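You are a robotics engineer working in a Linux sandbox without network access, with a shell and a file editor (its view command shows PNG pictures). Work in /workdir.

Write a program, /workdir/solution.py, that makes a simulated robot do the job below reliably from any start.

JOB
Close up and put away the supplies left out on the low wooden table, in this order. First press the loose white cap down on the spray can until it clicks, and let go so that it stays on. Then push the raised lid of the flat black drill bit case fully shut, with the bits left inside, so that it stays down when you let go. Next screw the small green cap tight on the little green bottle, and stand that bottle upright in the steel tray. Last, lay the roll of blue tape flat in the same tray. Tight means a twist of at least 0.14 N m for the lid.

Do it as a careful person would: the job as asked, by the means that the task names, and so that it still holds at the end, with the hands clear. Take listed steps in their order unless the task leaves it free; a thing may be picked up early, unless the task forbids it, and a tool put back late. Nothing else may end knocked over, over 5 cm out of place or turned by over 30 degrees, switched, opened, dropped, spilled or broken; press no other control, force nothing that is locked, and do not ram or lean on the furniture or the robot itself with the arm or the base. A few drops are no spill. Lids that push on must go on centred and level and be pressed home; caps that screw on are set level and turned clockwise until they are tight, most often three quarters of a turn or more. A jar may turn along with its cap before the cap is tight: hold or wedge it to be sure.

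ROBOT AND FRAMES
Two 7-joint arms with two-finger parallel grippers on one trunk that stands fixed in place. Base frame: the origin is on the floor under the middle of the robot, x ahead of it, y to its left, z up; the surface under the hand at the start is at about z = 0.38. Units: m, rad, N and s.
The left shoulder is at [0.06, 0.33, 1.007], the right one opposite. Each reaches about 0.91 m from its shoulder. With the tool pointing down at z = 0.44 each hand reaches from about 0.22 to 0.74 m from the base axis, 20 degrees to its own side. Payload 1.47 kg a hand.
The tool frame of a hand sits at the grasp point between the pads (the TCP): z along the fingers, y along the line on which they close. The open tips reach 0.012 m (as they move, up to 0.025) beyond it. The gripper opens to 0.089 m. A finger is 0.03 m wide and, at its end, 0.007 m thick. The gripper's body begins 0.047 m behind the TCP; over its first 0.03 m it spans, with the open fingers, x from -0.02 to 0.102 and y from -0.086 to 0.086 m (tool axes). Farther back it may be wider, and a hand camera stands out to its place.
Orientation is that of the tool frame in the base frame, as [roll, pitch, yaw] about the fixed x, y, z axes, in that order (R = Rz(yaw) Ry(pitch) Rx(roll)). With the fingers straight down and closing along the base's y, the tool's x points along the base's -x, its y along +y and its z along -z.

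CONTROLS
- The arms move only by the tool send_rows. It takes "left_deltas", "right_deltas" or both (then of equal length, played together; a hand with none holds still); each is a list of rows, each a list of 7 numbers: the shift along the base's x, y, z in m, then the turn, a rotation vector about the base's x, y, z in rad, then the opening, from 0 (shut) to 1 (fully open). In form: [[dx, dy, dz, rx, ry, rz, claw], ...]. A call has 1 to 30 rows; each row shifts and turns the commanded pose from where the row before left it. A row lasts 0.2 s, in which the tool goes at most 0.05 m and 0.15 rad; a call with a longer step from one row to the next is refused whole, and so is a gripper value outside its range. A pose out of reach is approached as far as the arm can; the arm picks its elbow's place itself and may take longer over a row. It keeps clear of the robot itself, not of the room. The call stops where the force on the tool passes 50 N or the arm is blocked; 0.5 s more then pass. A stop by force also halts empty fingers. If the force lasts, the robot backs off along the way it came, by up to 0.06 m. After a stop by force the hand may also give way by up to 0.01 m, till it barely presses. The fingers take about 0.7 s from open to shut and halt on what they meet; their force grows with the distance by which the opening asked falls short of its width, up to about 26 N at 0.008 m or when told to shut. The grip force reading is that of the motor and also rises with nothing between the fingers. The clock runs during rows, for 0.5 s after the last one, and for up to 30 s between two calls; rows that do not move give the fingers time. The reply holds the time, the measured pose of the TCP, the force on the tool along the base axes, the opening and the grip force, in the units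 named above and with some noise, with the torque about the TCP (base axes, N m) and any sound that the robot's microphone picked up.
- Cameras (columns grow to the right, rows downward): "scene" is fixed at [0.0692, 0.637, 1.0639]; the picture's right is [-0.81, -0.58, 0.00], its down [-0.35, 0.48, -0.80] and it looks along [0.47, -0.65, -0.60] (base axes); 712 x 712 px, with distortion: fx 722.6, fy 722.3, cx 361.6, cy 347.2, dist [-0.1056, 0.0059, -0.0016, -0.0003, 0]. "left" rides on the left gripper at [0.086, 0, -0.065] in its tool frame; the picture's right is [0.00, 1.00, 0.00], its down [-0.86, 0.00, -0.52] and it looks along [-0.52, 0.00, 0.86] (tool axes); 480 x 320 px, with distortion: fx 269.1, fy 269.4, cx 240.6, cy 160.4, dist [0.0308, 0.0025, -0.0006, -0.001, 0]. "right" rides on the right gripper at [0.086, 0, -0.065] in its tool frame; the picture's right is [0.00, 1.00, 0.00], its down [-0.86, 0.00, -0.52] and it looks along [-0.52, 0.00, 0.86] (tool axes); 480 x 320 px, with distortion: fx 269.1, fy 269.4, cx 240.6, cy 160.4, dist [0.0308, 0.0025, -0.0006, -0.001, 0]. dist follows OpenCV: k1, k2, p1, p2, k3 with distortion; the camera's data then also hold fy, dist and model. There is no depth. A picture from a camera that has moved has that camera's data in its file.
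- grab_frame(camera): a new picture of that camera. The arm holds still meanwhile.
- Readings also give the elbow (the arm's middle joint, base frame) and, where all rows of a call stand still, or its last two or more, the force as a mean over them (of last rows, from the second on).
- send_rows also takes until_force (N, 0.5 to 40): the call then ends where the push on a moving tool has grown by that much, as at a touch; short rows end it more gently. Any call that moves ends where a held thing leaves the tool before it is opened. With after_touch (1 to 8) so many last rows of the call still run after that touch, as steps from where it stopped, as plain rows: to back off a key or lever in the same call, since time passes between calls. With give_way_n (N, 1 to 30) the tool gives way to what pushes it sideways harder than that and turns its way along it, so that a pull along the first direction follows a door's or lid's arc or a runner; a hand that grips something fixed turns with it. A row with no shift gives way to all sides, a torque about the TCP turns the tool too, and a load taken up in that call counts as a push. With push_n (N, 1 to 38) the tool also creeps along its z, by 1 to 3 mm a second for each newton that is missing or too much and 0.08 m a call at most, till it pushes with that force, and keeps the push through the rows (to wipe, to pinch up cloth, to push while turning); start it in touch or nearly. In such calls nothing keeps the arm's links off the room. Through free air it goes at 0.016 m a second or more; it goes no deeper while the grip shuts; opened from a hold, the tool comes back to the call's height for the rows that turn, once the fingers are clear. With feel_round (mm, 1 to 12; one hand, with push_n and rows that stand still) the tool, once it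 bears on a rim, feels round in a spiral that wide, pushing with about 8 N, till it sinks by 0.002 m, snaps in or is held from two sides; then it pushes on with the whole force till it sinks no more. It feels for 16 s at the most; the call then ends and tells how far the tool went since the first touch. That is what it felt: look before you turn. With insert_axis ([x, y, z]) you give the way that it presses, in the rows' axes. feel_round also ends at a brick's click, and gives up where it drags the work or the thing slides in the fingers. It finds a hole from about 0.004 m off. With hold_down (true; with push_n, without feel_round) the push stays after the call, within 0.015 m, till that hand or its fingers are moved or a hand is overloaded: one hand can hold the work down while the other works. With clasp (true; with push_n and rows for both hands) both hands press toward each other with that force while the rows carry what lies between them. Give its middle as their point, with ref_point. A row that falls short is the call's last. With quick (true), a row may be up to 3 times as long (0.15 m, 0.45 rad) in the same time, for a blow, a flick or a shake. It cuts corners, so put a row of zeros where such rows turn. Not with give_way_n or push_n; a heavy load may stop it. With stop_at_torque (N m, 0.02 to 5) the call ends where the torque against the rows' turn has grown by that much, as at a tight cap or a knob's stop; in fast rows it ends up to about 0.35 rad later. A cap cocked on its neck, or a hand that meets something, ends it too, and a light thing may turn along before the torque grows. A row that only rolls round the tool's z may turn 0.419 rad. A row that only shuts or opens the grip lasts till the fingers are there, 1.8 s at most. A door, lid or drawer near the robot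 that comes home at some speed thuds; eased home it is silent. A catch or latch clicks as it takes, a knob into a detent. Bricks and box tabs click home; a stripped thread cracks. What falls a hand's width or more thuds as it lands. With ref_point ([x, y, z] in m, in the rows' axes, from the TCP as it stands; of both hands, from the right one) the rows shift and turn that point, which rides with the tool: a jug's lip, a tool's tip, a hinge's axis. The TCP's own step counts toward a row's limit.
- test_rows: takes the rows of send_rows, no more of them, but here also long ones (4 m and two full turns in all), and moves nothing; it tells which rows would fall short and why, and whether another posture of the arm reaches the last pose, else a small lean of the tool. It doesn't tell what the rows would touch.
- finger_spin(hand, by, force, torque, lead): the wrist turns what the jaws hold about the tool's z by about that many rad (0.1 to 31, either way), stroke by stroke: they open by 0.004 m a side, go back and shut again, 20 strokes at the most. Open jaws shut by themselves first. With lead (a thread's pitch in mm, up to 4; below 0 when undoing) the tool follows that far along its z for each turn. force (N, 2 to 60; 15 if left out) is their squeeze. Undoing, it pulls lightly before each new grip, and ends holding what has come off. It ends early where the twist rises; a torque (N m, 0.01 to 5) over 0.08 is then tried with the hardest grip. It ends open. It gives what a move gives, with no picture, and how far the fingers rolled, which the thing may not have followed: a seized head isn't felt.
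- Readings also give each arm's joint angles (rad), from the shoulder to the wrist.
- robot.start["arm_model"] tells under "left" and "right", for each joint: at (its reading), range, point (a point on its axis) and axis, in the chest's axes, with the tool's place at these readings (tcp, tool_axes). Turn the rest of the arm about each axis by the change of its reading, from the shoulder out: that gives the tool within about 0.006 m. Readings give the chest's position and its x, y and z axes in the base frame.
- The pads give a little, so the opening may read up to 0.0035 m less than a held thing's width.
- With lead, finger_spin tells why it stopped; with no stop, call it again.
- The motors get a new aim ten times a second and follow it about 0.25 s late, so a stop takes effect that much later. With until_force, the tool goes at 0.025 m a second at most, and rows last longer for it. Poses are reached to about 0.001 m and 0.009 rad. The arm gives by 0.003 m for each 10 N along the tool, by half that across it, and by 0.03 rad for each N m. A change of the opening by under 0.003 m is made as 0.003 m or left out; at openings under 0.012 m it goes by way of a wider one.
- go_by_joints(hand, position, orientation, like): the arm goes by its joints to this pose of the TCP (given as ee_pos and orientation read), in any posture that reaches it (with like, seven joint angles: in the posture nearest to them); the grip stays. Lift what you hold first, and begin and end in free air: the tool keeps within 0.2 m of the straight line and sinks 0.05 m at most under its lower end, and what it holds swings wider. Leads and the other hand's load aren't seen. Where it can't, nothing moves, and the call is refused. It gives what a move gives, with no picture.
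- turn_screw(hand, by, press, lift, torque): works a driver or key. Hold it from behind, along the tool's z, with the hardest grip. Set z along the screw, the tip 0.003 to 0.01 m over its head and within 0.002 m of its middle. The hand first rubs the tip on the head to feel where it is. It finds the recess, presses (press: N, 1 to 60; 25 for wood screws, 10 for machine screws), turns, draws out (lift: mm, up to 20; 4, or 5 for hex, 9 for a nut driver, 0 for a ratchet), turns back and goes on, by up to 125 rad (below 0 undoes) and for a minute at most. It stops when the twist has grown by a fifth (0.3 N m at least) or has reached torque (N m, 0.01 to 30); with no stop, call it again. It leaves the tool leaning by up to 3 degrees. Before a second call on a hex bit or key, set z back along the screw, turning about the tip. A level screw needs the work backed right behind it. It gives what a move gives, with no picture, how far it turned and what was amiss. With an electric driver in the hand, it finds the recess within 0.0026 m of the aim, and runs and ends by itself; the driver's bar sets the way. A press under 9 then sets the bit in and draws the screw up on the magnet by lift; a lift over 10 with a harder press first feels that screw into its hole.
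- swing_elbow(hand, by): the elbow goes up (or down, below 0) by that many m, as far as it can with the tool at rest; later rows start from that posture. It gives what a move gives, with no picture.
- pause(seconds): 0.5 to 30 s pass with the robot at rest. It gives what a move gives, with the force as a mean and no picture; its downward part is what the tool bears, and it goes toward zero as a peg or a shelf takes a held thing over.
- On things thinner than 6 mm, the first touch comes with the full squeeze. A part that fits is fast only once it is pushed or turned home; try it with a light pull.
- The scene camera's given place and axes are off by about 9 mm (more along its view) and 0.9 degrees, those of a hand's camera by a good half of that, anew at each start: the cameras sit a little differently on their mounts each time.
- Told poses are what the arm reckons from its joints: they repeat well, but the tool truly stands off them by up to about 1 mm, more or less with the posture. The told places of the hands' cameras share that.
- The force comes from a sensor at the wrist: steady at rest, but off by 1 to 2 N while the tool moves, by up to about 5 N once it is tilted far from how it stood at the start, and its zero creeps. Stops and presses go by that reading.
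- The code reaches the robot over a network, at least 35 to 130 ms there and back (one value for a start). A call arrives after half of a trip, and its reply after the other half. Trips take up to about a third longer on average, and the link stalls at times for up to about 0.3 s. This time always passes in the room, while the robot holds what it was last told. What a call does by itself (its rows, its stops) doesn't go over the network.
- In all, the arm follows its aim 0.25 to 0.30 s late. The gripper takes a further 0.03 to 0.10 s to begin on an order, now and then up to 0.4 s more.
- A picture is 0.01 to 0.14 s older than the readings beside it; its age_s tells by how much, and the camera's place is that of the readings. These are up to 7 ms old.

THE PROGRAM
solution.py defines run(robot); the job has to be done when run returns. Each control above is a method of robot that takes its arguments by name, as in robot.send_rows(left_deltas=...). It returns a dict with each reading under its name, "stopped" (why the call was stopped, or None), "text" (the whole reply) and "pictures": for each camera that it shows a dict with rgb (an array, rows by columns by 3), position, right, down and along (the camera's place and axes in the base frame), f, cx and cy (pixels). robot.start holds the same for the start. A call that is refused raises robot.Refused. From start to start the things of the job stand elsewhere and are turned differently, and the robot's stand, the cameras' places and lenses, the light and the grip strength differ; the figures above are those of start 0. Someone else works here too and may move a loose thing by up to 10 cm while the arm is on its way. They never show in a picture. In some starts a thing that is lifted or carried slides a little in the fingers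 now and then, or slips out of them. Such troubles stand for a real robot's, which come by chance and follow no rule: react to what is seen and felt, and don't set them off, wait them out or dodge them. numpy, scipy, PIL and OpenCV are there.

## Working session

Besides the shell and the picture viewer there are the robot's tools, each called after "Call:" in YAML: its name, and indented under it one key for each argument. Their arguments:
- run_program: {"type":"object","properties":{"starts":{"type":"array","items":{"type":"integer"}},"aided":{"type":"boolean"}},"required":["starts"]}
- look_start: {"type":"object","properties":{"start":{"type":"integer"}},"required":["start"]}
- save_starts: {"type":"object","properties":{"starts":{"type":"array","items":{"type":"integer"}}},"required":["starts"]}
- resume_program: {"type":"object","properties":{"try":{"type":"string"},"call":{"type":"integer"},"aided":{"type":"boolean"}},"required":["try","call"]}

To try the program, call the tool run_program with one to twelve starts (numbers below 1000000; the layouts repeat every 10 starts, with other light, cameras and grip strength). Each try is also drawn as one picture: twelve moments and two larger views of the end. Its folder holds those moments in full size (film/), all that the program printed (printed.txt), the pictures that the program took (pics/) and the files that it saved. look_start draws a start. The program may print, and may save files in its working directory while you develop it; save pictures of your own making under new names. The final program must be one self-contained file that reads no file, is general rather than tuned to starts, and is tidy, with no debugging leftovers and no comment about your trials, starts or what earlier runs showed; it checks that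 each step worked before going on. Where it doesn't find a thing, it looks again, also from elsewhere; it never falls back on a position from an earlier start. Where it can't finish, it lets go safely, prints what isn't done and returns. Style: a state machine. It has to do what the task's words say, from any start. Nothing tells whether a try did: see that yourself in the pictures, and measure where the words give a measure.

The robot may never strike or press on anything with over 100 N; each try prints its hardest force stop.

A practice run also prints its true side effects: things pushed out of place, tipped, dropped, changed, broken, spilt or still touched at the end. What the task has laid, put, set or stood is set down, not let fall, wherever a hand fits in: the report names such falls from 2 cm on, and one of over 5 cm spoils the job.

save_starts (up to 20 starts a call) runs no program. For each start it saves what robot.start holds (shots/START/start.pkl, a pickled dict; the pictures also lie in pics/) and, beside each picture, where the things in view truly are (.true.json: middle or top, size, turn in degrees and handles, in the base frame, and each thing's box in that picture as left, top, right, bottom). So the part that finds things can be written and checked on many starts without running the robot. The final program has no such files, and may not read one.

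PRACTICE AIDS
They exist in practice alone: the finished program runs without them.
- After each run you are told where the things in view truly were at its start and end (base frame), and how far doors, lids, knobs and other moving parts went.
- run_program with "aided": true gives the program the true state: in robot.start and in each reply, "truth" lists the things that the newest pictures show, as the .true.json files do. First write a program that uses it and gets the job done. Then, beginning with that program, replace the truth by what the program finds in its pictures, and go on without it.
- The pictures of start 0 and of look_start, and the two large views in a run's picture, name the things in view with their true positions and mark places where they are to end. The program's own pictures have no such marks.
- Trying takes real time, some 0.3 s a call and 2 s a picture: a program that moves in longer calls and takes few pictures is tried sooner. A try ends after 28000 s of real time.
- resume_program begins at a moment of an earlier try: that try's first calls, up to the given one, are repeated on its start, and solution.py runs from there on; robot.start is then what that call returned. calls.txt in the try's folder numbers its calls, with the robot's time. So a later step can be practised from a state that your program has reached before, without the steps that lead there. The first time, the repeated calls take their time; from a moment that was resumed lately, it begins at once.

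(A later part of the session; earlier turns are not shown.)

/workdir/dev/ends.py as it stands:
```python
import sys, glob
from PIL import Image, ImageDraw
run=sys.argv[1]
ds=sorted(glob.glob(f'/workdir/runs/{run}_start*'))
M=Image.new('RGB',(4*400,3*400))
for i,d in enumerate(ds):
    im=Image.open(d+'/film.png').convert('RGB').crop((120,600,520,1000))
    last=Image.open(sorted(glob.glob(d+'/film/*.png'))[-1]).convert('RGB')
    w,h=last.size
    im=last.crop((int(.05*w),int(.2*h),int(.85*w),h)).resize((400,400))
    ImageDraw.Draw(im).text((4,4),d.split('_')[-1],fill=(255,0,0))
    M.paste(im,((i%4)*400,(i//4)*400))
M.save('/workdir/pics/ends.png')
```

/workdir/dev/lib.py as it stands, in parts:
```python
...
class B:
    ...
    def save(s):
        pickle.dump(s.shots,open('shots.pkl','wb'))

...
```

View /workdir/pics/ends.png

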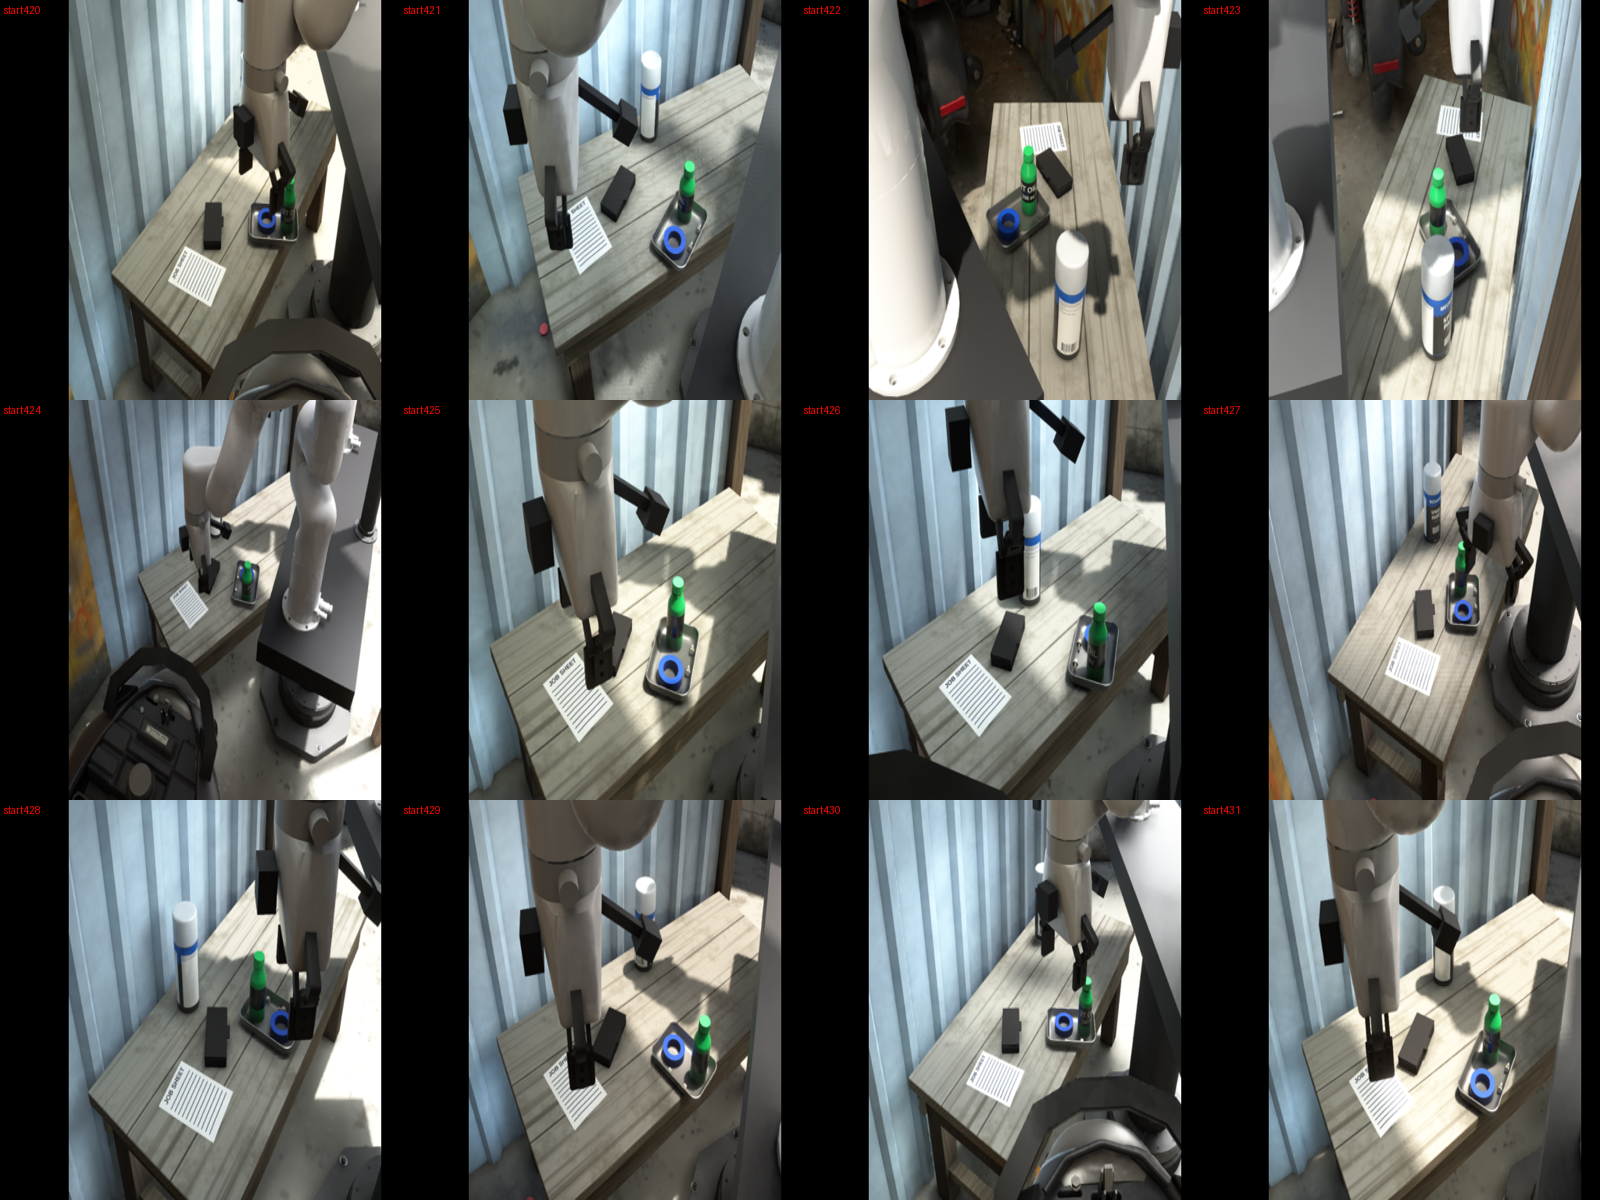

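Call:
run_program:
  starts: [432,433,434,435,436,437,438,439,440,441,442,443]

```text
start 432: the program ran to its end; ended at 419 s after 309 calls; force stops 0; side effects: none; picture: runs/060_start432/film.png
truly, at the start (base frame, m): spray can middle [0.37, -0.26, 0.469], turned -153.0 degrees; drill bit case lid middle [0.595, 0.06, 0.428], turned to 100.0 degrees (shut 0.0, open 120.0); empty oil bottle middle [0.72, 0.187, 0.444], turned -28.0 degrees; bolt dish top [0.405, 0.012, 0.384], turned -177.0 degrees; insulating tape middle [0.432, 0.17, 0.389], turned 88.0 degrees; lid middle [0.33, -0.12, 0.406], turned -90.0 degrees; lid middle [0.62, 0.3, 0.388], turned -90.0 degrees; box bolt middle [0.447, -0.027, 0.39], turned 147.0 degrees; seat lock hook middle [0.4, 0.69, 0.724], slid to -0.0 (shut 0.0, open 0.012); box bolt middle [0.397, -0.03, 0.39], turned 148.0 degrees; job sheet middle [0.606, 0.186, 0.381], its own corners [[0.561, 0.264, 0.38], [0.516, 0.169, 0.381], [0.65, 0.107, 0.38], [0.695, 0.202, 0.38]], 100% lying open; parts tray middle [0.405, 0.012, 0.392], turned -177.0 degrees
truly, at the end (base frame, m): spray can middle [0.369, -0.26, 0.469], turned -153.0 degrees; drill bit case lid middle [0.561, 0.058, 0.403], turned to -0.0 degrees (shut 0.0, open 120.0); empty oil bottle middle [0.448, 0.025, 0.448], turned -36.0 degrees; bolt dish top [0.405, 0.012, 0.384], turned -177.0 degrees; insulating tape middle [0.371, 0.01, 0.393], turned 19.0 degrees; lid middle [0.369, -0.26, 0.553], turned -90.0 degrees; fuel cap middle [0.4, 0.838, 0.714], turned -90.0 degrees
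truly, parts that move: drill bit case lid turns from 0 (shut) to 120 (open) degrees: 100 at the start, -0 to 100 on the way, -0 at the end; seat lock hook slides from 0 (shut) to 12 (open) mm: -0 at the start, -0 to -0 on the way, -0 at the end
survey
fetch white cap
fit white cap
shut case
stage bottle
fetch green cap
hold bottle
seat green cap
tighten
stow bottle
stow tape
check
the job is done

start 433: the program ran to its end; ended at 441 s after 315 calls; force stops 0; side effects: none; picture: runs/060_start433/film.png
truly, at the start (base frame, m): spray can middle [0.337, -0.251, 0.469], turned 43.0 degrees; drill bit case lid middle [0.545, 0.11, 0.428], turned to 100.0 degrees (shut 0.0, open 120.0); empty oil bottle middle [0.709, 0.258, 0.444], turned 143.0 degrees; bolt dish top [0.417, -0.084, 0.384], turned -74.0 degrees; insulating tape middle [0.43, 0.22, 0.389], turned -90.0 degrees; box bolt middle [0.459, -0.082, 0.39], turned -109.0 degrees; job sheet middle [0.556, 0.235, 0.381], its own corners [[0.511, 0.314, 0.38], [0.466, 0.219, 0.381], [0.601, 0.157, 0.38], [0.645, 0.252, 0.38]], 100% lying open; drill bit middle [0.496, 0.12, 0.387], turned -90.0 degrees; lid middle [0.57, 0.35, 0.388], turned -90.0 degrees; parts tray middle [0.417, -0.084, 0.392], turned -74.0 degrees; drill bit middle [0.51, 0.115, 0.387], turned -90.0 degrees; box bolt middle [0.445, -0.034, 0.39], turned -109.0 degrees; drill bit case middle [0.51, 0.11, 0.39], turned -90.0 degrees; drill bit middle [0.524, 0.11, 0.387], turned -90.0 degrees; lid middle [0.28, -0.07, 0.406], turned -90.0 degrees
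truly, at the end (base frame, m): spray can middle [0.337, -0.25, 0.469], turned 43.0 degrees; drill bit case lid middle [0.511, 0.109, 0.403], turned to -0.0 degrees (shut 0.0, open 120.0); empty oil bottle middle [0.396, -0.045, 0.448], turned 150.0 degrees; bolt dish top [0.417, -0.084, 0.384], turned -74.0 degrees; insulating tape middle [0.411, -0.11, 0.393], turned 21.0 degrees; lid middle [0.337, -0.25, 0.553], turned -89.0 degrees; lid middle [0.396, -0.045, 0.508], turned -121.0 degrees; parts tray middle [0.417, -0.084, 0.392], turned -74.0 degrees; box bolt middle [0.459, -0.082, 0.39], turned -109.0 degrees; box bolt middle [0.445, -0.034, 0.39], turned -109.0 degrees
truly, parts that move: drill bit case lid turns from 0 (shut) to 120 (open) degrees: 100 at the start, -0 to 100 on the way, -0 at the end
survey
fetch white cap
fit white cap
shut case
stage bottle
fetch green cap
hold bottle
seat green cap
tighten
stow bottle
stow tape
check
the job is done

start 434: the program ran to its end; ended at 426 s after 310 calls; force stops 0; side effects: none; picture: runs/060_start434/film.png
truly, at the start (base frame, m): spray can middle [0.568, -0.135, 0.469], turned -37.0 degrees; drill bit case lid middle [0.545, 0.06, 0.428], turned to 100.0 degrees (shut 0.0, open 120.0); empty oil bottle middle [0.656, 0.106, 0.444], turned -82.0 degrees; bolt dish top [0.346, 0.022, 0.384], turned -79.0 degrees; insulating tape middle [0.43, 0.17, 0.389], turned -90.0 degrees; lid middle [0.57, 0.3, 0.388], turned -90.0 degrees; job sheet middle [0.556, 0.185, 0.381], its own corners [[0.511, 0.264, 0.38], [0.466, 0.169, 0.381], [0.601, 0.107, 0.38], [0.645, 0.202, 0.38]], 100% lying open; lid middle [0.28, -0.12, 0.406], turned -90.0 degrees; drill bit middle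 [0.496, 0.07, 0.387], turned -90.0 degrees; drill bit middle [0.51, 0.065, 0.387], turned -90.0 degrees; drill bit middle [0.524, 0.06, 0.387], turned -90.0 degrees; box bolt middle [0.388, 0.021, 0.39], turned -114.0 degrees; drill bit case middle [0.51, 0.06, 0.39], turned -90.0 degrees
truly, at the end (base frame, m): spray can middle [0.567, -0.133, 0.469], turned -37.0 degrees; drill bit case lid middle [0.511, 0.058, 0.403], turned to -0.0 degrees (shut 0.0, open 120.0); empty oil bottle middle [0.329, 0.062, 0.448], turned -83.0 degrees; bolt dish top [0.346, 0.022, 0.384], turned -79.0 degrees; insulating tape middle [0.352, -0.013, 0.393], turned 61.0 degrees; lid middle [0.567, -0.133, 0.553], turned 29.0 degrees; lid middle [0.329, 0.062, 0.508], turned -118.0 degrees
truly, parts that move: drill bit case lid turns from 0 (shut) to 120 (open) degrees: 100 at the start, -0 to 100 on the way, -0 at the end
survey
fetch white cap
fit white cap
shut case
stage bottle
fetch green cap
hold bottle
seat green cap
tighten
stow bottle
stow tape
check
the job is done

start 435: the program ran to its end; ended at 438 s after 329 calls; force stops 0; side effects: none; picture: runs/060_start435/film.png
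truly, at the start (base frame, m): spray can middle [0.597, -0.023, 0.469], turned -78.0 degrees; drill bit case lid middle [0.545, 0.06, 0.428], turned to 100.0 degrees (shut 0.0, open 120.0); empty oil bottle middle [0.656, 0.16, 0.444], turned 107.0 degrees; bolt dish top [0.356, 0.036, 0.384], turned 92.0 degrees; insulating tape middle [0.43, 0.17, 0.389], turned -90.0 degrees; drill bit middle [0.496, 0.07, 0.387], turned -90.0 degrees; lid middle [0.28, -0.12, 0.406], turned -90.0 degrees; job sheet middle [0.556, 0.185, 0.381], its own corners [[0.511, 0.264, 0.38], [0.466, 0.169, 0.381], [0.601, 0.107, 0.38], [0.645, 0.202, 0.38]], 100% lying open; drill bit middle [0.51, 0.065, 0.387], turned -90.0 degrees; lid middle [0.57, 0.3, 0.388], turned -90.0 degrees; drill bit case middle [0.51, 0.06, 0.39], turned -90.0 degrees; drill bit middle [0.524, 0.06, 0.387], turned -90.0 degrees; box bolt middle [0.314, 0.044, 0.39], turned 57.0 degrees; parts tray middle [0.356, 0.036, 0.392], turned 92.0 degrees; box bolt middle [0.317, -0.006, 0.39], turned 57.0 degrees
truly, at the end (base frame, m): spray can middle [0.598, -0.021, 0.469], turned -77.0 degrees; drill bit case lid middle [0.51, 0.059, 0.403], turned to -0.0 degrees (shut 0.0, open 120.0); empty oil bottle middle [0.368, -0.009, 0.448], turned -14.0 degrees; bolt dish top [0.356, 0.036, 0.384], turned 92.0 degrees; insulating tape middle [0.358, 0.059, 0.393], turned 42.0 degrees; seat lock hook middle [0.35, 0.69, 0.724], slid to -0.0 (shut 0.0, open 0.012); lid middle [0.368, -0.009, 0.508], turned -84.0 degrees; lid middle [0.598, -0.021, 0.553], turned 27.0 degrees; fuel cap middle [0.35, 0.838, 0.714], turned -90.0 degrees
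truly, parts that move: drill bit case lid turns from 0 (shut) to 120 (open) degrees: 100 at the start, -0 to 100 on the way, -0 at the end; seat lock hook slides from 0 (shut) to 12 (open) mm: -0 at the start, -0 to -0 on the way, -0 at the end
survey
fetch white cap
fit white cap
shut case
stage bottle
fetch green cap
hold bottle
seat green cap
tighten
stow bottle
stow tape
check
the job is done

start 436: the program ran to its end; ended at 404 s after 308 calls; force stops 0; side effects: none; picture: runs/060_start436/film.png
truly, at the start (base frame, m): spray can middle [0.498, -0.139, 0.469], turned 89.0 degrees; drill bit case lid middle [0.545, 0.01, 0.428], turned to 100.0 degrees (shut 0.0, open 120.0); empty oil bottle middle [0.685, 0.08, 0.444], turned 95.0 degrees; bolt dish top [0.29, -0.02, 0.384], turned -91.0 degrees; insulating tape middle [0.419, 0.006, 0.389], turned -74.0 degrees; lid middle [0.57, 0.25, 0.388], turned -90.0 degrees; lid middle [0.28, -0.17, 0.406], turned -90.0 degrees; job sheet middle [0.556, 0.136, 0.381], its own corners [[0.511, 0.214, 0.38], [0.466, 0.119, 0.381], [0.6, 0.057, 0.38], [0.645, 0.152, 0.38]], 100% lying open
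truly, at the end (base frame, m): spray can middle [0.498, -0.139, 0.469], turned 89.0 degrees; drill bit case lid middle [0.51, 0.009, 0.403], turned to -0.0 degrees (shut 0.0, open 120.0); empty oil bottle middle [0.293, 0.024, 0.448], turned 110.0 degrees; bolt dish top [0.29, -0.02, 0.384], turned -91.0 degrees; insulating tape middle [0.286, -0.046, 0.393], turned 156.0 degrees; lid middle [0.498, -0.139, 0.553], turned -91.0 degrees; lid middle [0.293, 0.024, 0.508], turned -151.0 degrees
truly, parts that move: drill bit case lid turns from 0 (shut) to 120 (open) degrees: 100 at the start, -0 to 100 on the way, -0 at the end
survey
fetch white cap
fit white cap
shut case
stage bottle
fetch green cap
hold bottle
seat green cap
tighten
stow bottle
stow tape
check
the job is done

start 437: the program ran to its end; ended at 420 s after 309 calls; force stops 0; side effects: none; picture: runs/060_start437/film.png
truly, at the start (base frame, m): spray can middle [0.46, -0.164, 0.469], turned -158.0 degrees; drill bit case lid middle [0.545, 0.11, 0.428], turned to 100.0 degrees (shut 0.0, open 120.0); empty oil bottle middle [0.726, 0.166, 0.444], turned -2.0 degrees; bolt dish top [0.374, 0.085, 0.384], turned 81.0 degrees; insulating tape middle [0.43, 0.22, 0.389], turned -90.0 degrees; job sheet middle [0.556, 0.235, 0.381], its own corners [[0.511, 0.314, 0.38], [0.466, 0.219, 0.381], [0.601, 0.157, 0.38], [0.645, 0.252, 0.38]], 100% lying open; lid middle [0.57, 0.35, 0.388], turned -90.0 degrees; drill bit middle [0.496, 0.12, 0.387], turned -90.0 degrees; drill bit middle [0.51, 0.115, 0.387], turned -90.0 degrees; drill bit case middle [0.51, 0.11, 0.39], turned -90.0 degrees; drill bit middle [0.524, 0.11, 0.387], turned -90.0 degrees; box bolt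 middle [0.335, 0.101, 0.39], turned 46.0 degrees; parts tray middle [0.374, 0.085, 0.392], turned 81.0 degrees; lid middle [0.28, -0.07, 0.406], turned -90.0 degrees; box bolt middle [0.327, 0.051, 0.39], turned 46.0 degrees
truly, at the end (base frame, m): spray can middle [0.461, -0.162, 0.469], turned -158.0 degrees; drill bit case lid middle [0.512, 0.109, 0.403], turned to -0.0 degrees (shut 0.0, open 120.0); empty oil bottle middle [0.377, 0.038, 0.448], turned -35.0 degrees; bolt dish top [0.374, 0.085, 0.384], turned 81.0 degrees; insulating tape middle [0.378, 0.118, 0.393], turned 47.0 degrees; lid middle [0.461, -0.162, 0.553], turned 20.0 degrees; seat lock hook middle [0.35, 0.74, 0.724], slid to -0.0 (shut 0.0, open 0.012); lid middle [0.377, 0.038, 0.508], turned -142.0 degrees
truly, parts that move: drill bit case lid turns from 0 (shut) to 120 (open) degrees: 100 at the start, -0 to 100 on the way, -0 at the end; seat lock hook slides from 0 (shut) to 12 (open) mm: -0 at the start, -0 to -0 on the way, -0 at the end
survey
fetch white cap
fit white cap
shut case
stage bottle
fetch green cap
hold bottle
seat green cap
tighten
stow bottle
stow tape
check
the job is done

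start 438: the program ran to its end; ended at 406 s after 304 calls; force stops 0; side effects: none; picture: runs/060_start438/film.png
truly, at the start (base frame, m): spray can middle [0.598, -0.285, 0.469], turned -28.0 degrees; drill bit case lid middle [0.545, -0.19, 0.428], turned to 100.0 degrees (shut 0.0, open 120.0); empty oil bottle middle [0.726, -0.116, 0.444], turned 1.0 degrees; bolt dish top [0.361, -0.234, 0.384], turned 147.0 degrees; insulating tape middle [0.395, -0.079, 0.389], turned -22.0 degrees; lid middle [0.57, 0.05, 0.388], turned -90.0 degrees; lid middle [0.28, -0.37, 0.406], turned -90.0 degrees; job sheet middle [0.556, -0.065, 0.381], its own corners [[0.511, 0.014, 0.38], [0.466, -0.081, 0.381], [0.6, -0.143, 0.38], [0.645, -0.048, 0.38]], 100% lying open; box bolt middle [0.372, -0.291, 0.39], turned 112.0 degrees; box bolt middle [0.331, -0.263, 0.39], turned 112.0 degrees; parts tray middle [0.361, -0.234, 0.392], turned 147.0 degrees; drill bit middle [0.496, -0.18, 0.387], turned -90.0 degrees; drill bit middle [0.51, -0.185, 0.387], turned -90.0 degrees; drill bit middle [0.524, -0.19, 0.387], turned -90.0 degrees; drill bit case middle [0.51, -0.19, 0.39], turned -90.0 degrees
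truly, at the end (base frame, m): spray can middle [0.596, -0.282, 0.469], turned -28.0 degrees; drill bit case lid middle [0.51, -0.19, 0.403], turned to -0.0 degrees (shut 0.0, open 120.0); empty oil bottle middle [0.404, -0.25, 0.448], turned 16.0 degrees; bolt dish top [0.361, -0.234, 0.384], turned 147.0 degrees; insulating tape middle [0.337, -0.214, 0.393], turned -107.0 degrees; lid middle [0.404, -0.25, 0.508], turned -116.0 degrees; lid middle [0.596, -0.282, 0.553], turned 49.0 degrees; box bolt middle [0.372, -0.291, 0.39], turned 112.0 degrees; box bolt middle [0.331, -0.263, 0.39], turned 112.0 degrees; parts tray middle [0.361, -0.234, 0.392], turned 147.0 degrees; fuel cap middle [0.35, 0.588, 0.714], turned -90.0 degrees
truly, parts that move: drill bit case lid turns from 0 (shut) to 120 (open) degrees: 100 at the start, -0 to 100 on the way, -0 at the end
survey
fetch white cap
fit white cap
shut case
stage bottle
fetch green cap
hold bottle
seat green cap
tighten
stow bottle
stow tape
check
the job is done

start 439: the program ran to its end; ended at 416 s after 317 calls; force stops 0; side effects: none; picture: runs/060_start439/film.png
truly, at the start (base frame, m): spray can middle [0.502, -0.241, 0.469], turned 53.0 degrees; drill bit case lid middle [0.545, 0.01, 0.428], turned to 100.0 degrees (shut 0.0, open 120.0); empty oil bottle middle [0.665, 0.084, 0.444], turned -69.0 degrees; bolt dish top [0.299, -0.017, 0.384], turned -21.0 degrees; insulating tape middle [0.43, 0.12, 0.389], turned -90.0 degrees; job sheet middle [0.556, 0.136, 0.381], its own corners [[0.511, 0.214, 0.38], [0.466, 0.119, 0.381], [0.6, 0.057, 0.38], [0.645, 0.152, 0.38]], 100% lying open; lid middle [0.57, 0.25, 0.388], turned -90.0 degrees; drill bit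 middle [0.496, 0.02, 0.387], turned -90.0 degrees; drill bit middle [0.51, 0.015, 0.387], turned -90.0 degrees; box bolt middle [0.322, 0.018, 0.39], turned -56.0 degrees; drill bit case middle [0.51, 0.01, 0.39], turned -90.0 degrees; drill bit middle [0.524, 0.01, 0.387], turned -90.0 degrees; box bolt middle [0.276, 0.036, 0.39], turned -56.0 degrees; parts tray middle [0.299, -0.017, 0.392], turned -21.0 degrees
truly, at the end (base frame, m): spray can middle [0.502, -0.241, 0.469], turned 54.0 degrees; drill bit case lid middle [0.511, 0.008, 0.403], turned to -0.0 degrees (shut 0.0, open 120.0); empty oil bottle middle [0.256, -0.008, 0.448], turned 128.0 degrees; bolt dish top [0.299, -0.017, 0.384], turned -21.0 degrees; insulating tape middle [0.321, -0.031, 0.393], turned 46.0 degrees; lid middle [0.502, -0.241, 0.553], turned 22.0 degrees; seat lock hook middle [0.35, 0.64, 0.724], slid to -0.0 (shut 0.0, open 0.012); lid middle [0.256, -0.008, 0.508], turned 110.0 degrees
truly, parts that move: drill bit case lid turns from 0 (shut) to 120 (open) degrees: 100 at the start, -0 to 100 on the way, -0 at the end; seat lock hook slides from 0 (shut) to 12 (open) mm: -0 at the start, -0 to -0 on the way, -0 at the end
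survey
fetch white cap
fit white cap
shut case
stage bottle
fetch green cap
hold bottle
seat green cap
tighten
stow bottle
stow tape
check
the job is done

start 440: the program ran to its end; ended at 424 s after 313 calls; force stops 0; side effects: none; picture: runs/060_start440/film.png
truly, at the start (base frame, m): spray can middle [0.383, -0.396, 0.469], turned 67.0 degrees; drill bit case lid middle [0.545, 0.01, 0.428], turned to 100.0 degrees (shut 0.0, open 120.0); empty oil bottle middle [0.7, 0.169, 0.444], turned -156.0 degrees; bolt dish top [0.311, 0.009, 0.384], turned -5.0 degrees; insulating tape middle [0.409, 0.137, 0.389], turned -175.0 degrees; lid middle [0.57, 0.25, 0.388], turned -90.0 degrees; job sheet middle [0.556, 0.136, 0.381], its own corners [[0.511, 0.214, 0.38], [0.466, 0.119, 0.381], [0.6, 0.057, 0.38], [0.645, 0.152, 0.38]], 100% lying open; drill bit middle [0.496, 0.02, 0.387], turned -90.0 degrees; drill bit middle [0.51, 0.015, 0.387], turned -90.0 degrees; drill bit middle [0.524, 0.01, 0.387], turned -90.0 degrees; drill bit case middle [0.51, 0.01, 0.39], turned -90.0 degrees; box bolt middle [0.324, 0.049, 0.39], turned -40.0 degrees; lid middle [0.28, -0.17, 0.406], turned -90.0 degrees; box bolt middle [0.274, 0.051, 0.39], turned 31.0 degrees; parts tray middle [0.311, 0.009, 0.392], turned -5.0 degrees
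truly, at the end (base frame, m): spray can middle [0.382, -0.396, 0.469], turned 67.0 degrees; drill bit case lid middle [0.512, 0.009, 0.403], turned to -0.0 degrees (shut 0.0, open 120.0); empty oil bottle middle [0.267, 0.002, 0.448], turned -172.0 degrees; bolt dish top [0.311, 0.009, 0.384], turned -5.0 degrees; insulating tape middle [0.344, 0.002, 0.393], turned -131.0 degrees; lid middle [0.382, -0.396, 0.553], turned 74.0 degrees; seat lock hook middle [0.35, 0.64, 0.724], slid to -0.0 (shut 0.0, open 0.012); lid middle [0.267, 0.002, 0.508], turned -167.0 degrees; fuel cap middle [0.35, 0.788, 0.714], turned -90.0 degrees
truly, parts that move: drill bit case lid turns from 0 (shut) to 120 (open) degrees: 100 at the start, -0 to 100 on the way, -0 at the end; seat lock hook slides from 0 (shut) to 12 (open) mm: -0 at the start, -0 to -0 on the way, -0 at the end
survey
fetch white cap
fit white cap
shut case
stage bottle
fetch green cap
hold bottle
seat green cap
tighten
stow bottle
stow tape
check
the job is done

start 441: the program ran to its end; ended at 435 s after 309 calls; force stops 0; side effects: none; picture: runs/060_start441/film.png
truly, at the start (base frame, m): spray can middle [0.518, -0.203, 0.469], turned -45.0 degrees; drill bit case lid middle [0.545, 0.01, 0.428], turned to 100.0 degrees (shut 0.0, open 120.0); empty oil bottle middle [0.678, -0.028, 0.444], turned 129.0 degrees; bolt dish top [0.311, -0.003, 0.384], turned 83.0 degrees; insulating tape middle [0.43, 0.12, 0.389], turned -90.0 degrees; drill bit middle [0.496, 0.02, 0.387], turned -90.0 degrees; job sheet middle [0.556, 0.135, 0.381], its own corners [[0.511, 0.214, 0.38], [0.466, 0.119, 0.381], [0.6, 0.057, 0.38], [0.645, 0.152, 0.38]], 100% lying open; drill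 bit middle [0.51, 0.015, 0.387], turned -90.0 degrees; drill bit case middle [0.51, 0.01, 0.39], turned -90.0 degrees; drill bit middle [0.524, 0.01, 0.387], turned -90.0 degrees; lid middle [0.28, -0.17, 0.406], turned -90.0 degrees; lid middle [0.57, 0.25, 0.388], turned -90.0 degrees; parts tray middle [0.311, -0.003, 0.392], turned 83.0 degrees; box bolt middle [0.271, 0.011, 0.39], turned 48.0 degrees; box bolt middle [0.265, -0.038, 0.39], turned 48.0 degrees
truly, at the end (base frame, m): spray can middle [0.518, -0.202, 0.469], turned -45.0 degrees; drill bit case lid middle [0.51, 0.009, 0.403], turned to -0.0 degrees (shut 0.0, open 120.0); empty oil bottle middle [0.316, -0.048, 0.448], turned 133.0 degrees; bolt dish top [0.311, -0.003, 0.384], turned 83.0 degrees; insulating tape middle [0.314, 0.031, 0.393], turned -38.0 degrees; lid middle [0.518, -0.202, 0.553], turned 13.0 degrees; seat lock hook middle [0.35, 0.64, 0.724], slid to -0.0 (shut 0.0, open 0.012); lid middle [0.316, -0.048, 0.508], turned -137.0 degrees
truly, parts that move: drill bit case lid turns from 0 (shut) to 120 (open) degrees: 100 at the start, -0 to 100 on the way, -0 at the end; seat lock hook slides from 0 (shut) to 12 (open) mm: -0 at the start, -0 to -0 on the way, -0 at the end
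survey
fetch white cap
fit white cap
shut case
stage bottle
fetch green cap
hold bottle
seat green cap
tighten
stow bottle
stow tape
check
the job is done

start 442: the program ran to its end; ended at 413 s after 311 calls; force stops 0; side effects: none; picture: runs/060_start442/film.png
truly, at the start (base frame, m): spray can middle [0.37, -0.26, 0.469], turned -153.0 degrees; drill bit case lid middle [0.595, 0.06, 0.428], turned to 100.0 degrees (shut 0.0, open 120.0); empty oil bottle middle [0.72, 0.187, 0.444], turned -28.0 degrees; bolt dish top [0.405, 0.012, 0.384], turned -177.0 degrees; insulating tape middle [0.432, 0.17, 0.389], turned 88.0 degrees; lid middle [0.62, 0.3, 0.388], turned -90.0 degrees; seat lock hook middle [0.4, 0.69, 0.724], slid to -0.0 (shut 0.0, open 0.012); job sheet middle [0.606, 0.185, 0.381], its own corners [[0.561, 0.264, 0.38], [0.516, 0.169, 0.381], [0.651, 0.107, 0.38], [0.695, 0.202, 0.38]], 100% lying open; drill bit middle [0.546, 0.07, 0.387], turned -90.0 degrees; drill bit middle [0.56, 0.065, 0.387], turned -90.0 degrees; drill bit case middle [0.56, 0.06, 0.39], turned -90.0 degrees; drill bit middle [0.574, 0.06, 0.387], turned -90.0 degrees; lid middle [0.33, -0.12, 0.406], turned -90.0 degrees
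truly, at the end (base frame, m): spray can middle [0.369, -0.26, 0.469], turned -153.0 degrees; drill bit case lid middle [0.561, 0.059, 0.403], turned to -0.0 degrees (shut 0.0, open 120.0); empty oil bottle middle [0.448, 0.024, 0.448], turned -35.0 degrees; bolt dish top [0.405, 0.012, 0.384], turned -177.0 degrees; insulating tape middle [0.368, 0.011, 0.393], turned 19.0 degrees; lid middle [0.369, -0.26, 0.553], turned -89.0 degrees; seat lock hook middle [0.4, 0.69, 0.724], slid to -0.0 (shut 0.0, open 0.012); fuel cap middle [0.4, 0.838, 0.714], turned -90.0 degrees
truly, parts that move: drill bit case lid turns from 0 (shut) to 120 (open) degrees: 100 at the start, -0 to 100 on the way, -0 at the end; seat lock hook slides from 0 (shut) to 12 (open) mm: -0 at the start, -0 to -0 on the way, -0 at the end
survey
fetch white cap
fit white cap
shut case
stage bottle
fetch green cap
hold bottle
seat green cap
tighten
stow bottle
stow tape
check
the job is done

start 443: the program ran to its end; ended at 540 s after 377 calls; force stops 0; side effects: none; picture: runs/060_start443/film.png
truly, at the start (base frame, m): spray can middle [0.337, -0.251, 0.469], turned 43.0 degrees; drill bit case lid middle [0.545, 0.11, 0.428], turned to 100.0 degrees (shut 0.0, open 120.0); empty oil bottle middle [0.709, 0.258, 0.444], turned 143.0 degrees; bolt dish top [0.417, -0.084, 0.384], turned -74.0 degrees; insulating tape middle [0.43, 0.22, 0.389], turned -90.0 degrees; lid middle [0.57, 0.35, 0.388], turned -90.0 degrees; job sheet middle [0.556, 0.235, 0.381], its own corners [[0.511, 0.314, 0.38], [0.466, 0.219, 0.381], [0.601, 0.157, 0.38], [0.645, 0.252, 0.38]], 100% lying open; box bolt middle [0.459, -0.082, 0.39], turned -109.0 degrees; box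 bolt middle [0.445, -0.034, 0.39], turned -109.0 degrees; parts tray middle [0.417, -0.084, 0.392], turned -74.0 degrees; lid middle [0.28, -0.07, 0.406], turned -90.0 degrees; drill bit middle [0.496, 0.12, 0.387], turned -90.0 degrees; drill bit middle [0.51, 0.115, 0.387], turned -90.0 degrees; drill bit middle [0.524, 0.11, 0.387], turned -90.0 degrees; drill bit case middle [0.51, 0.11, 0.39], turned -90.0 degrees
truly, at the end (base frame, m): spray can middle [0.337, -0.251, 0.469], turned 43.0 degrees; drill bit case lid middle [0.512, 0.109, 0.403], turned to -0.0 degrees (shut 0.0, open 120.0); empty oil bottle middle [0.397, -0.044, 0.448], turned 150.0 degrees; bolt dish top [0.417, -0.084, 0.384], turned -74.0 degrees; insulating tape middle [0.428, -0.118, 0.393], turned -48.0 degrees; lid middle [0.337, -0.251, 0.553], turned -89.0 degrees; lid middle [0.397, -0.044, 0.508], turned -124.0 degrees; parts tray middle [0.417, -0.084, 0.392], turned -74.0 degrees; box bolt middle [0.459, -0.082, 0.39], turned -109.0 degrees; box bolt middle [0.445, -0.034, 0.39], turned -109.0 degrees
truly, parts that move: drill bit case lid turns from 0 (shut) to 120 (open) degrees: 100 at the start, -0 to 100 on the way, -0 at the end
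survey
fetch white cap
fit white cap
shut case
stage bottle
fetch green cap
hold bottle
seat green cap
tighten
stow bottle
stow tape
  setback: the tape slipped from the fingers
recover
survey
stow tape
check
the job is done
```

```bash
cd /workdir; python3 dev/ends.py 060; cat > dev/last.py <<'E'
import glob
from PIL import Image, ImageDraw
M=Image.new('RGB',(4*400,4*267))
for r,s in enumerate((432,442)):
    ps=sorted(glob.glob(f'/workdir/runs/060_start{s}/pics/*.png'))[-8:]
    for i,p in enumerate(ps):
        im=Image.open(p).convert('RGB').resize((400,267))
        ImageDraw.Draw(im).text((4,4),f'{s} '+p.split('/')[-1],fill=(255,0,0))
        M.paste(im,((i%4)*400,(2*r+i//4)*267))
M.save('/workdir/pics/last.png')
E
python3 dev/last.py; cmp solution.py runs/060_start443/solution.py && echo same
```

```text
same
```

View /workdir/pics/last.png

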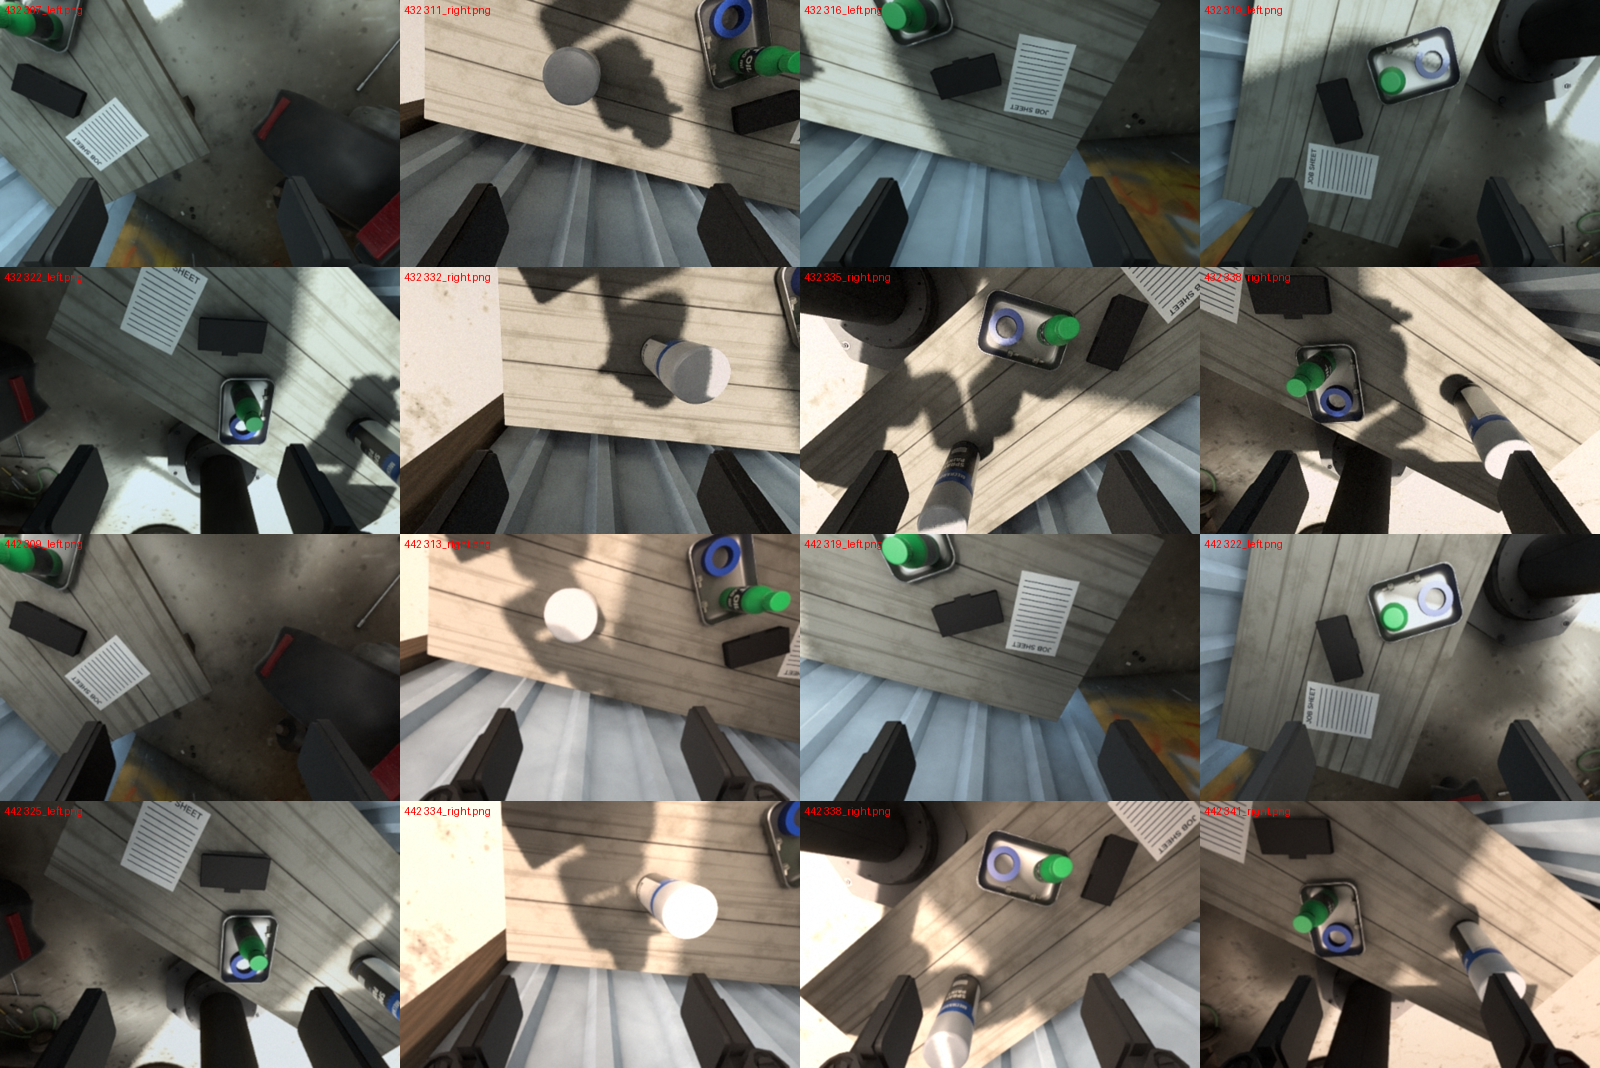

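View /workdir/pics/ends.png

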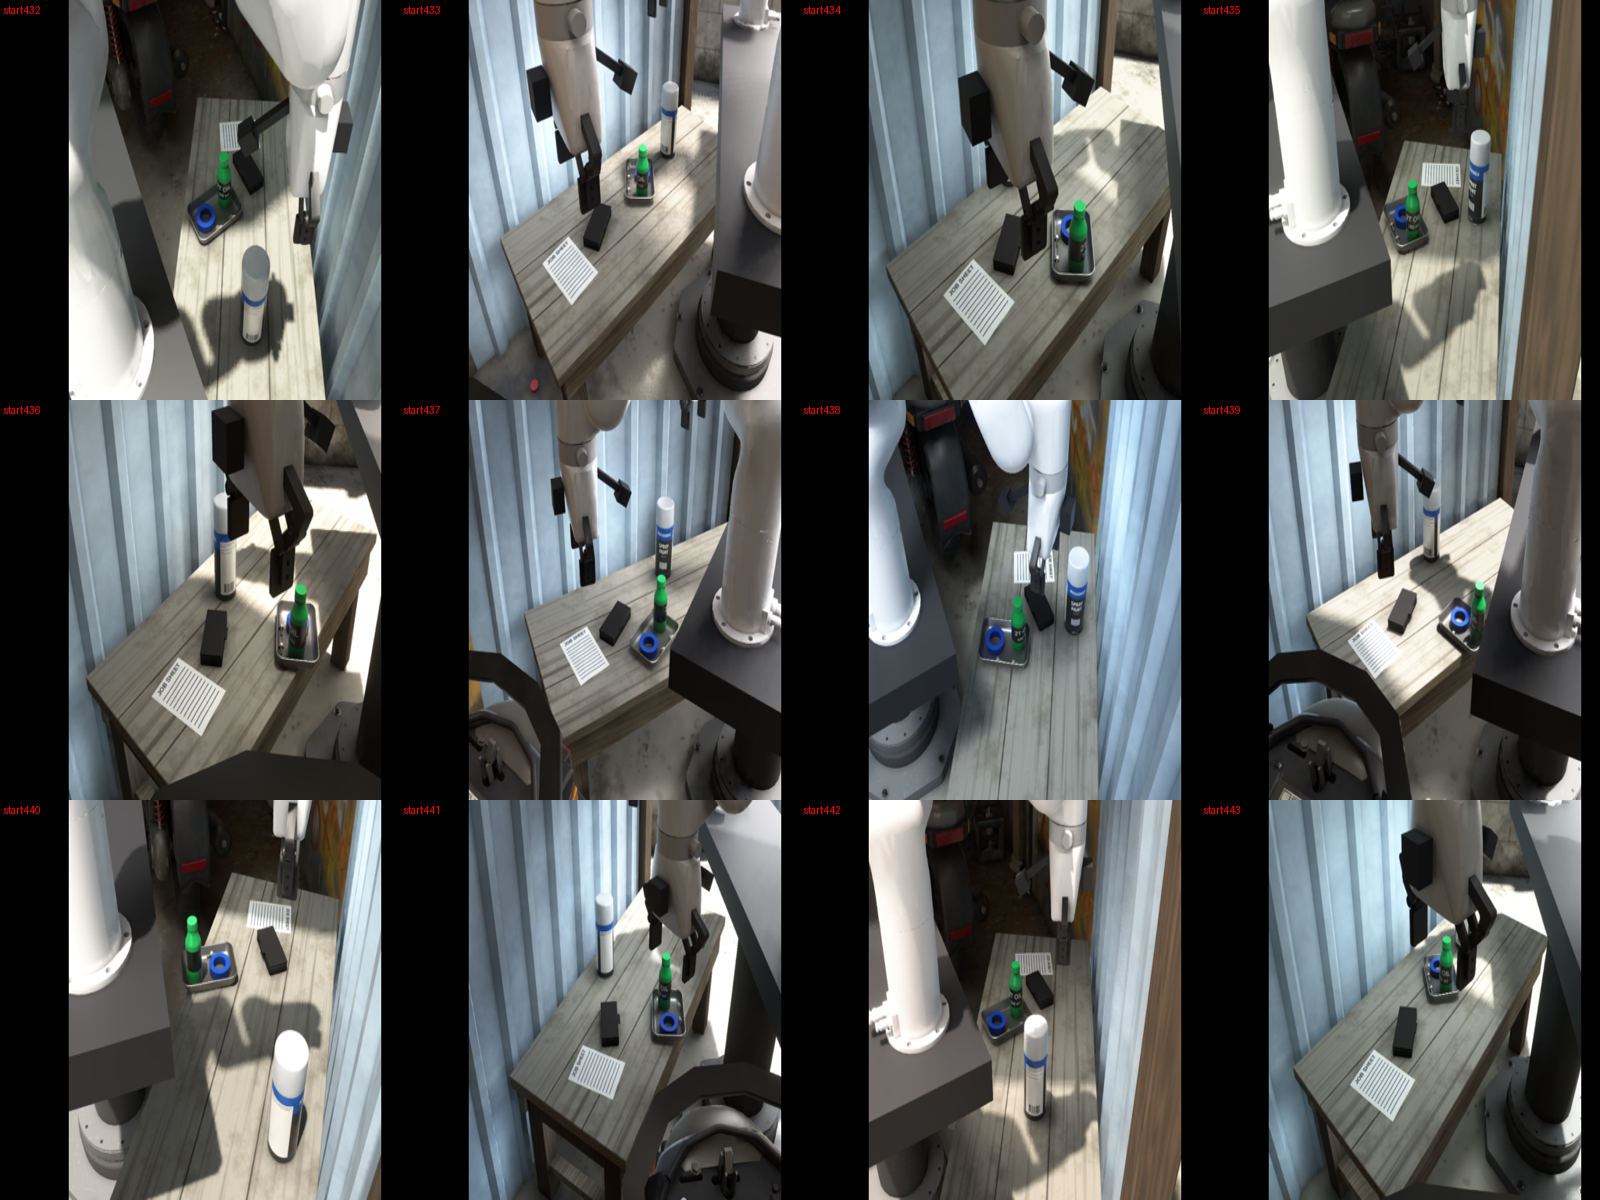

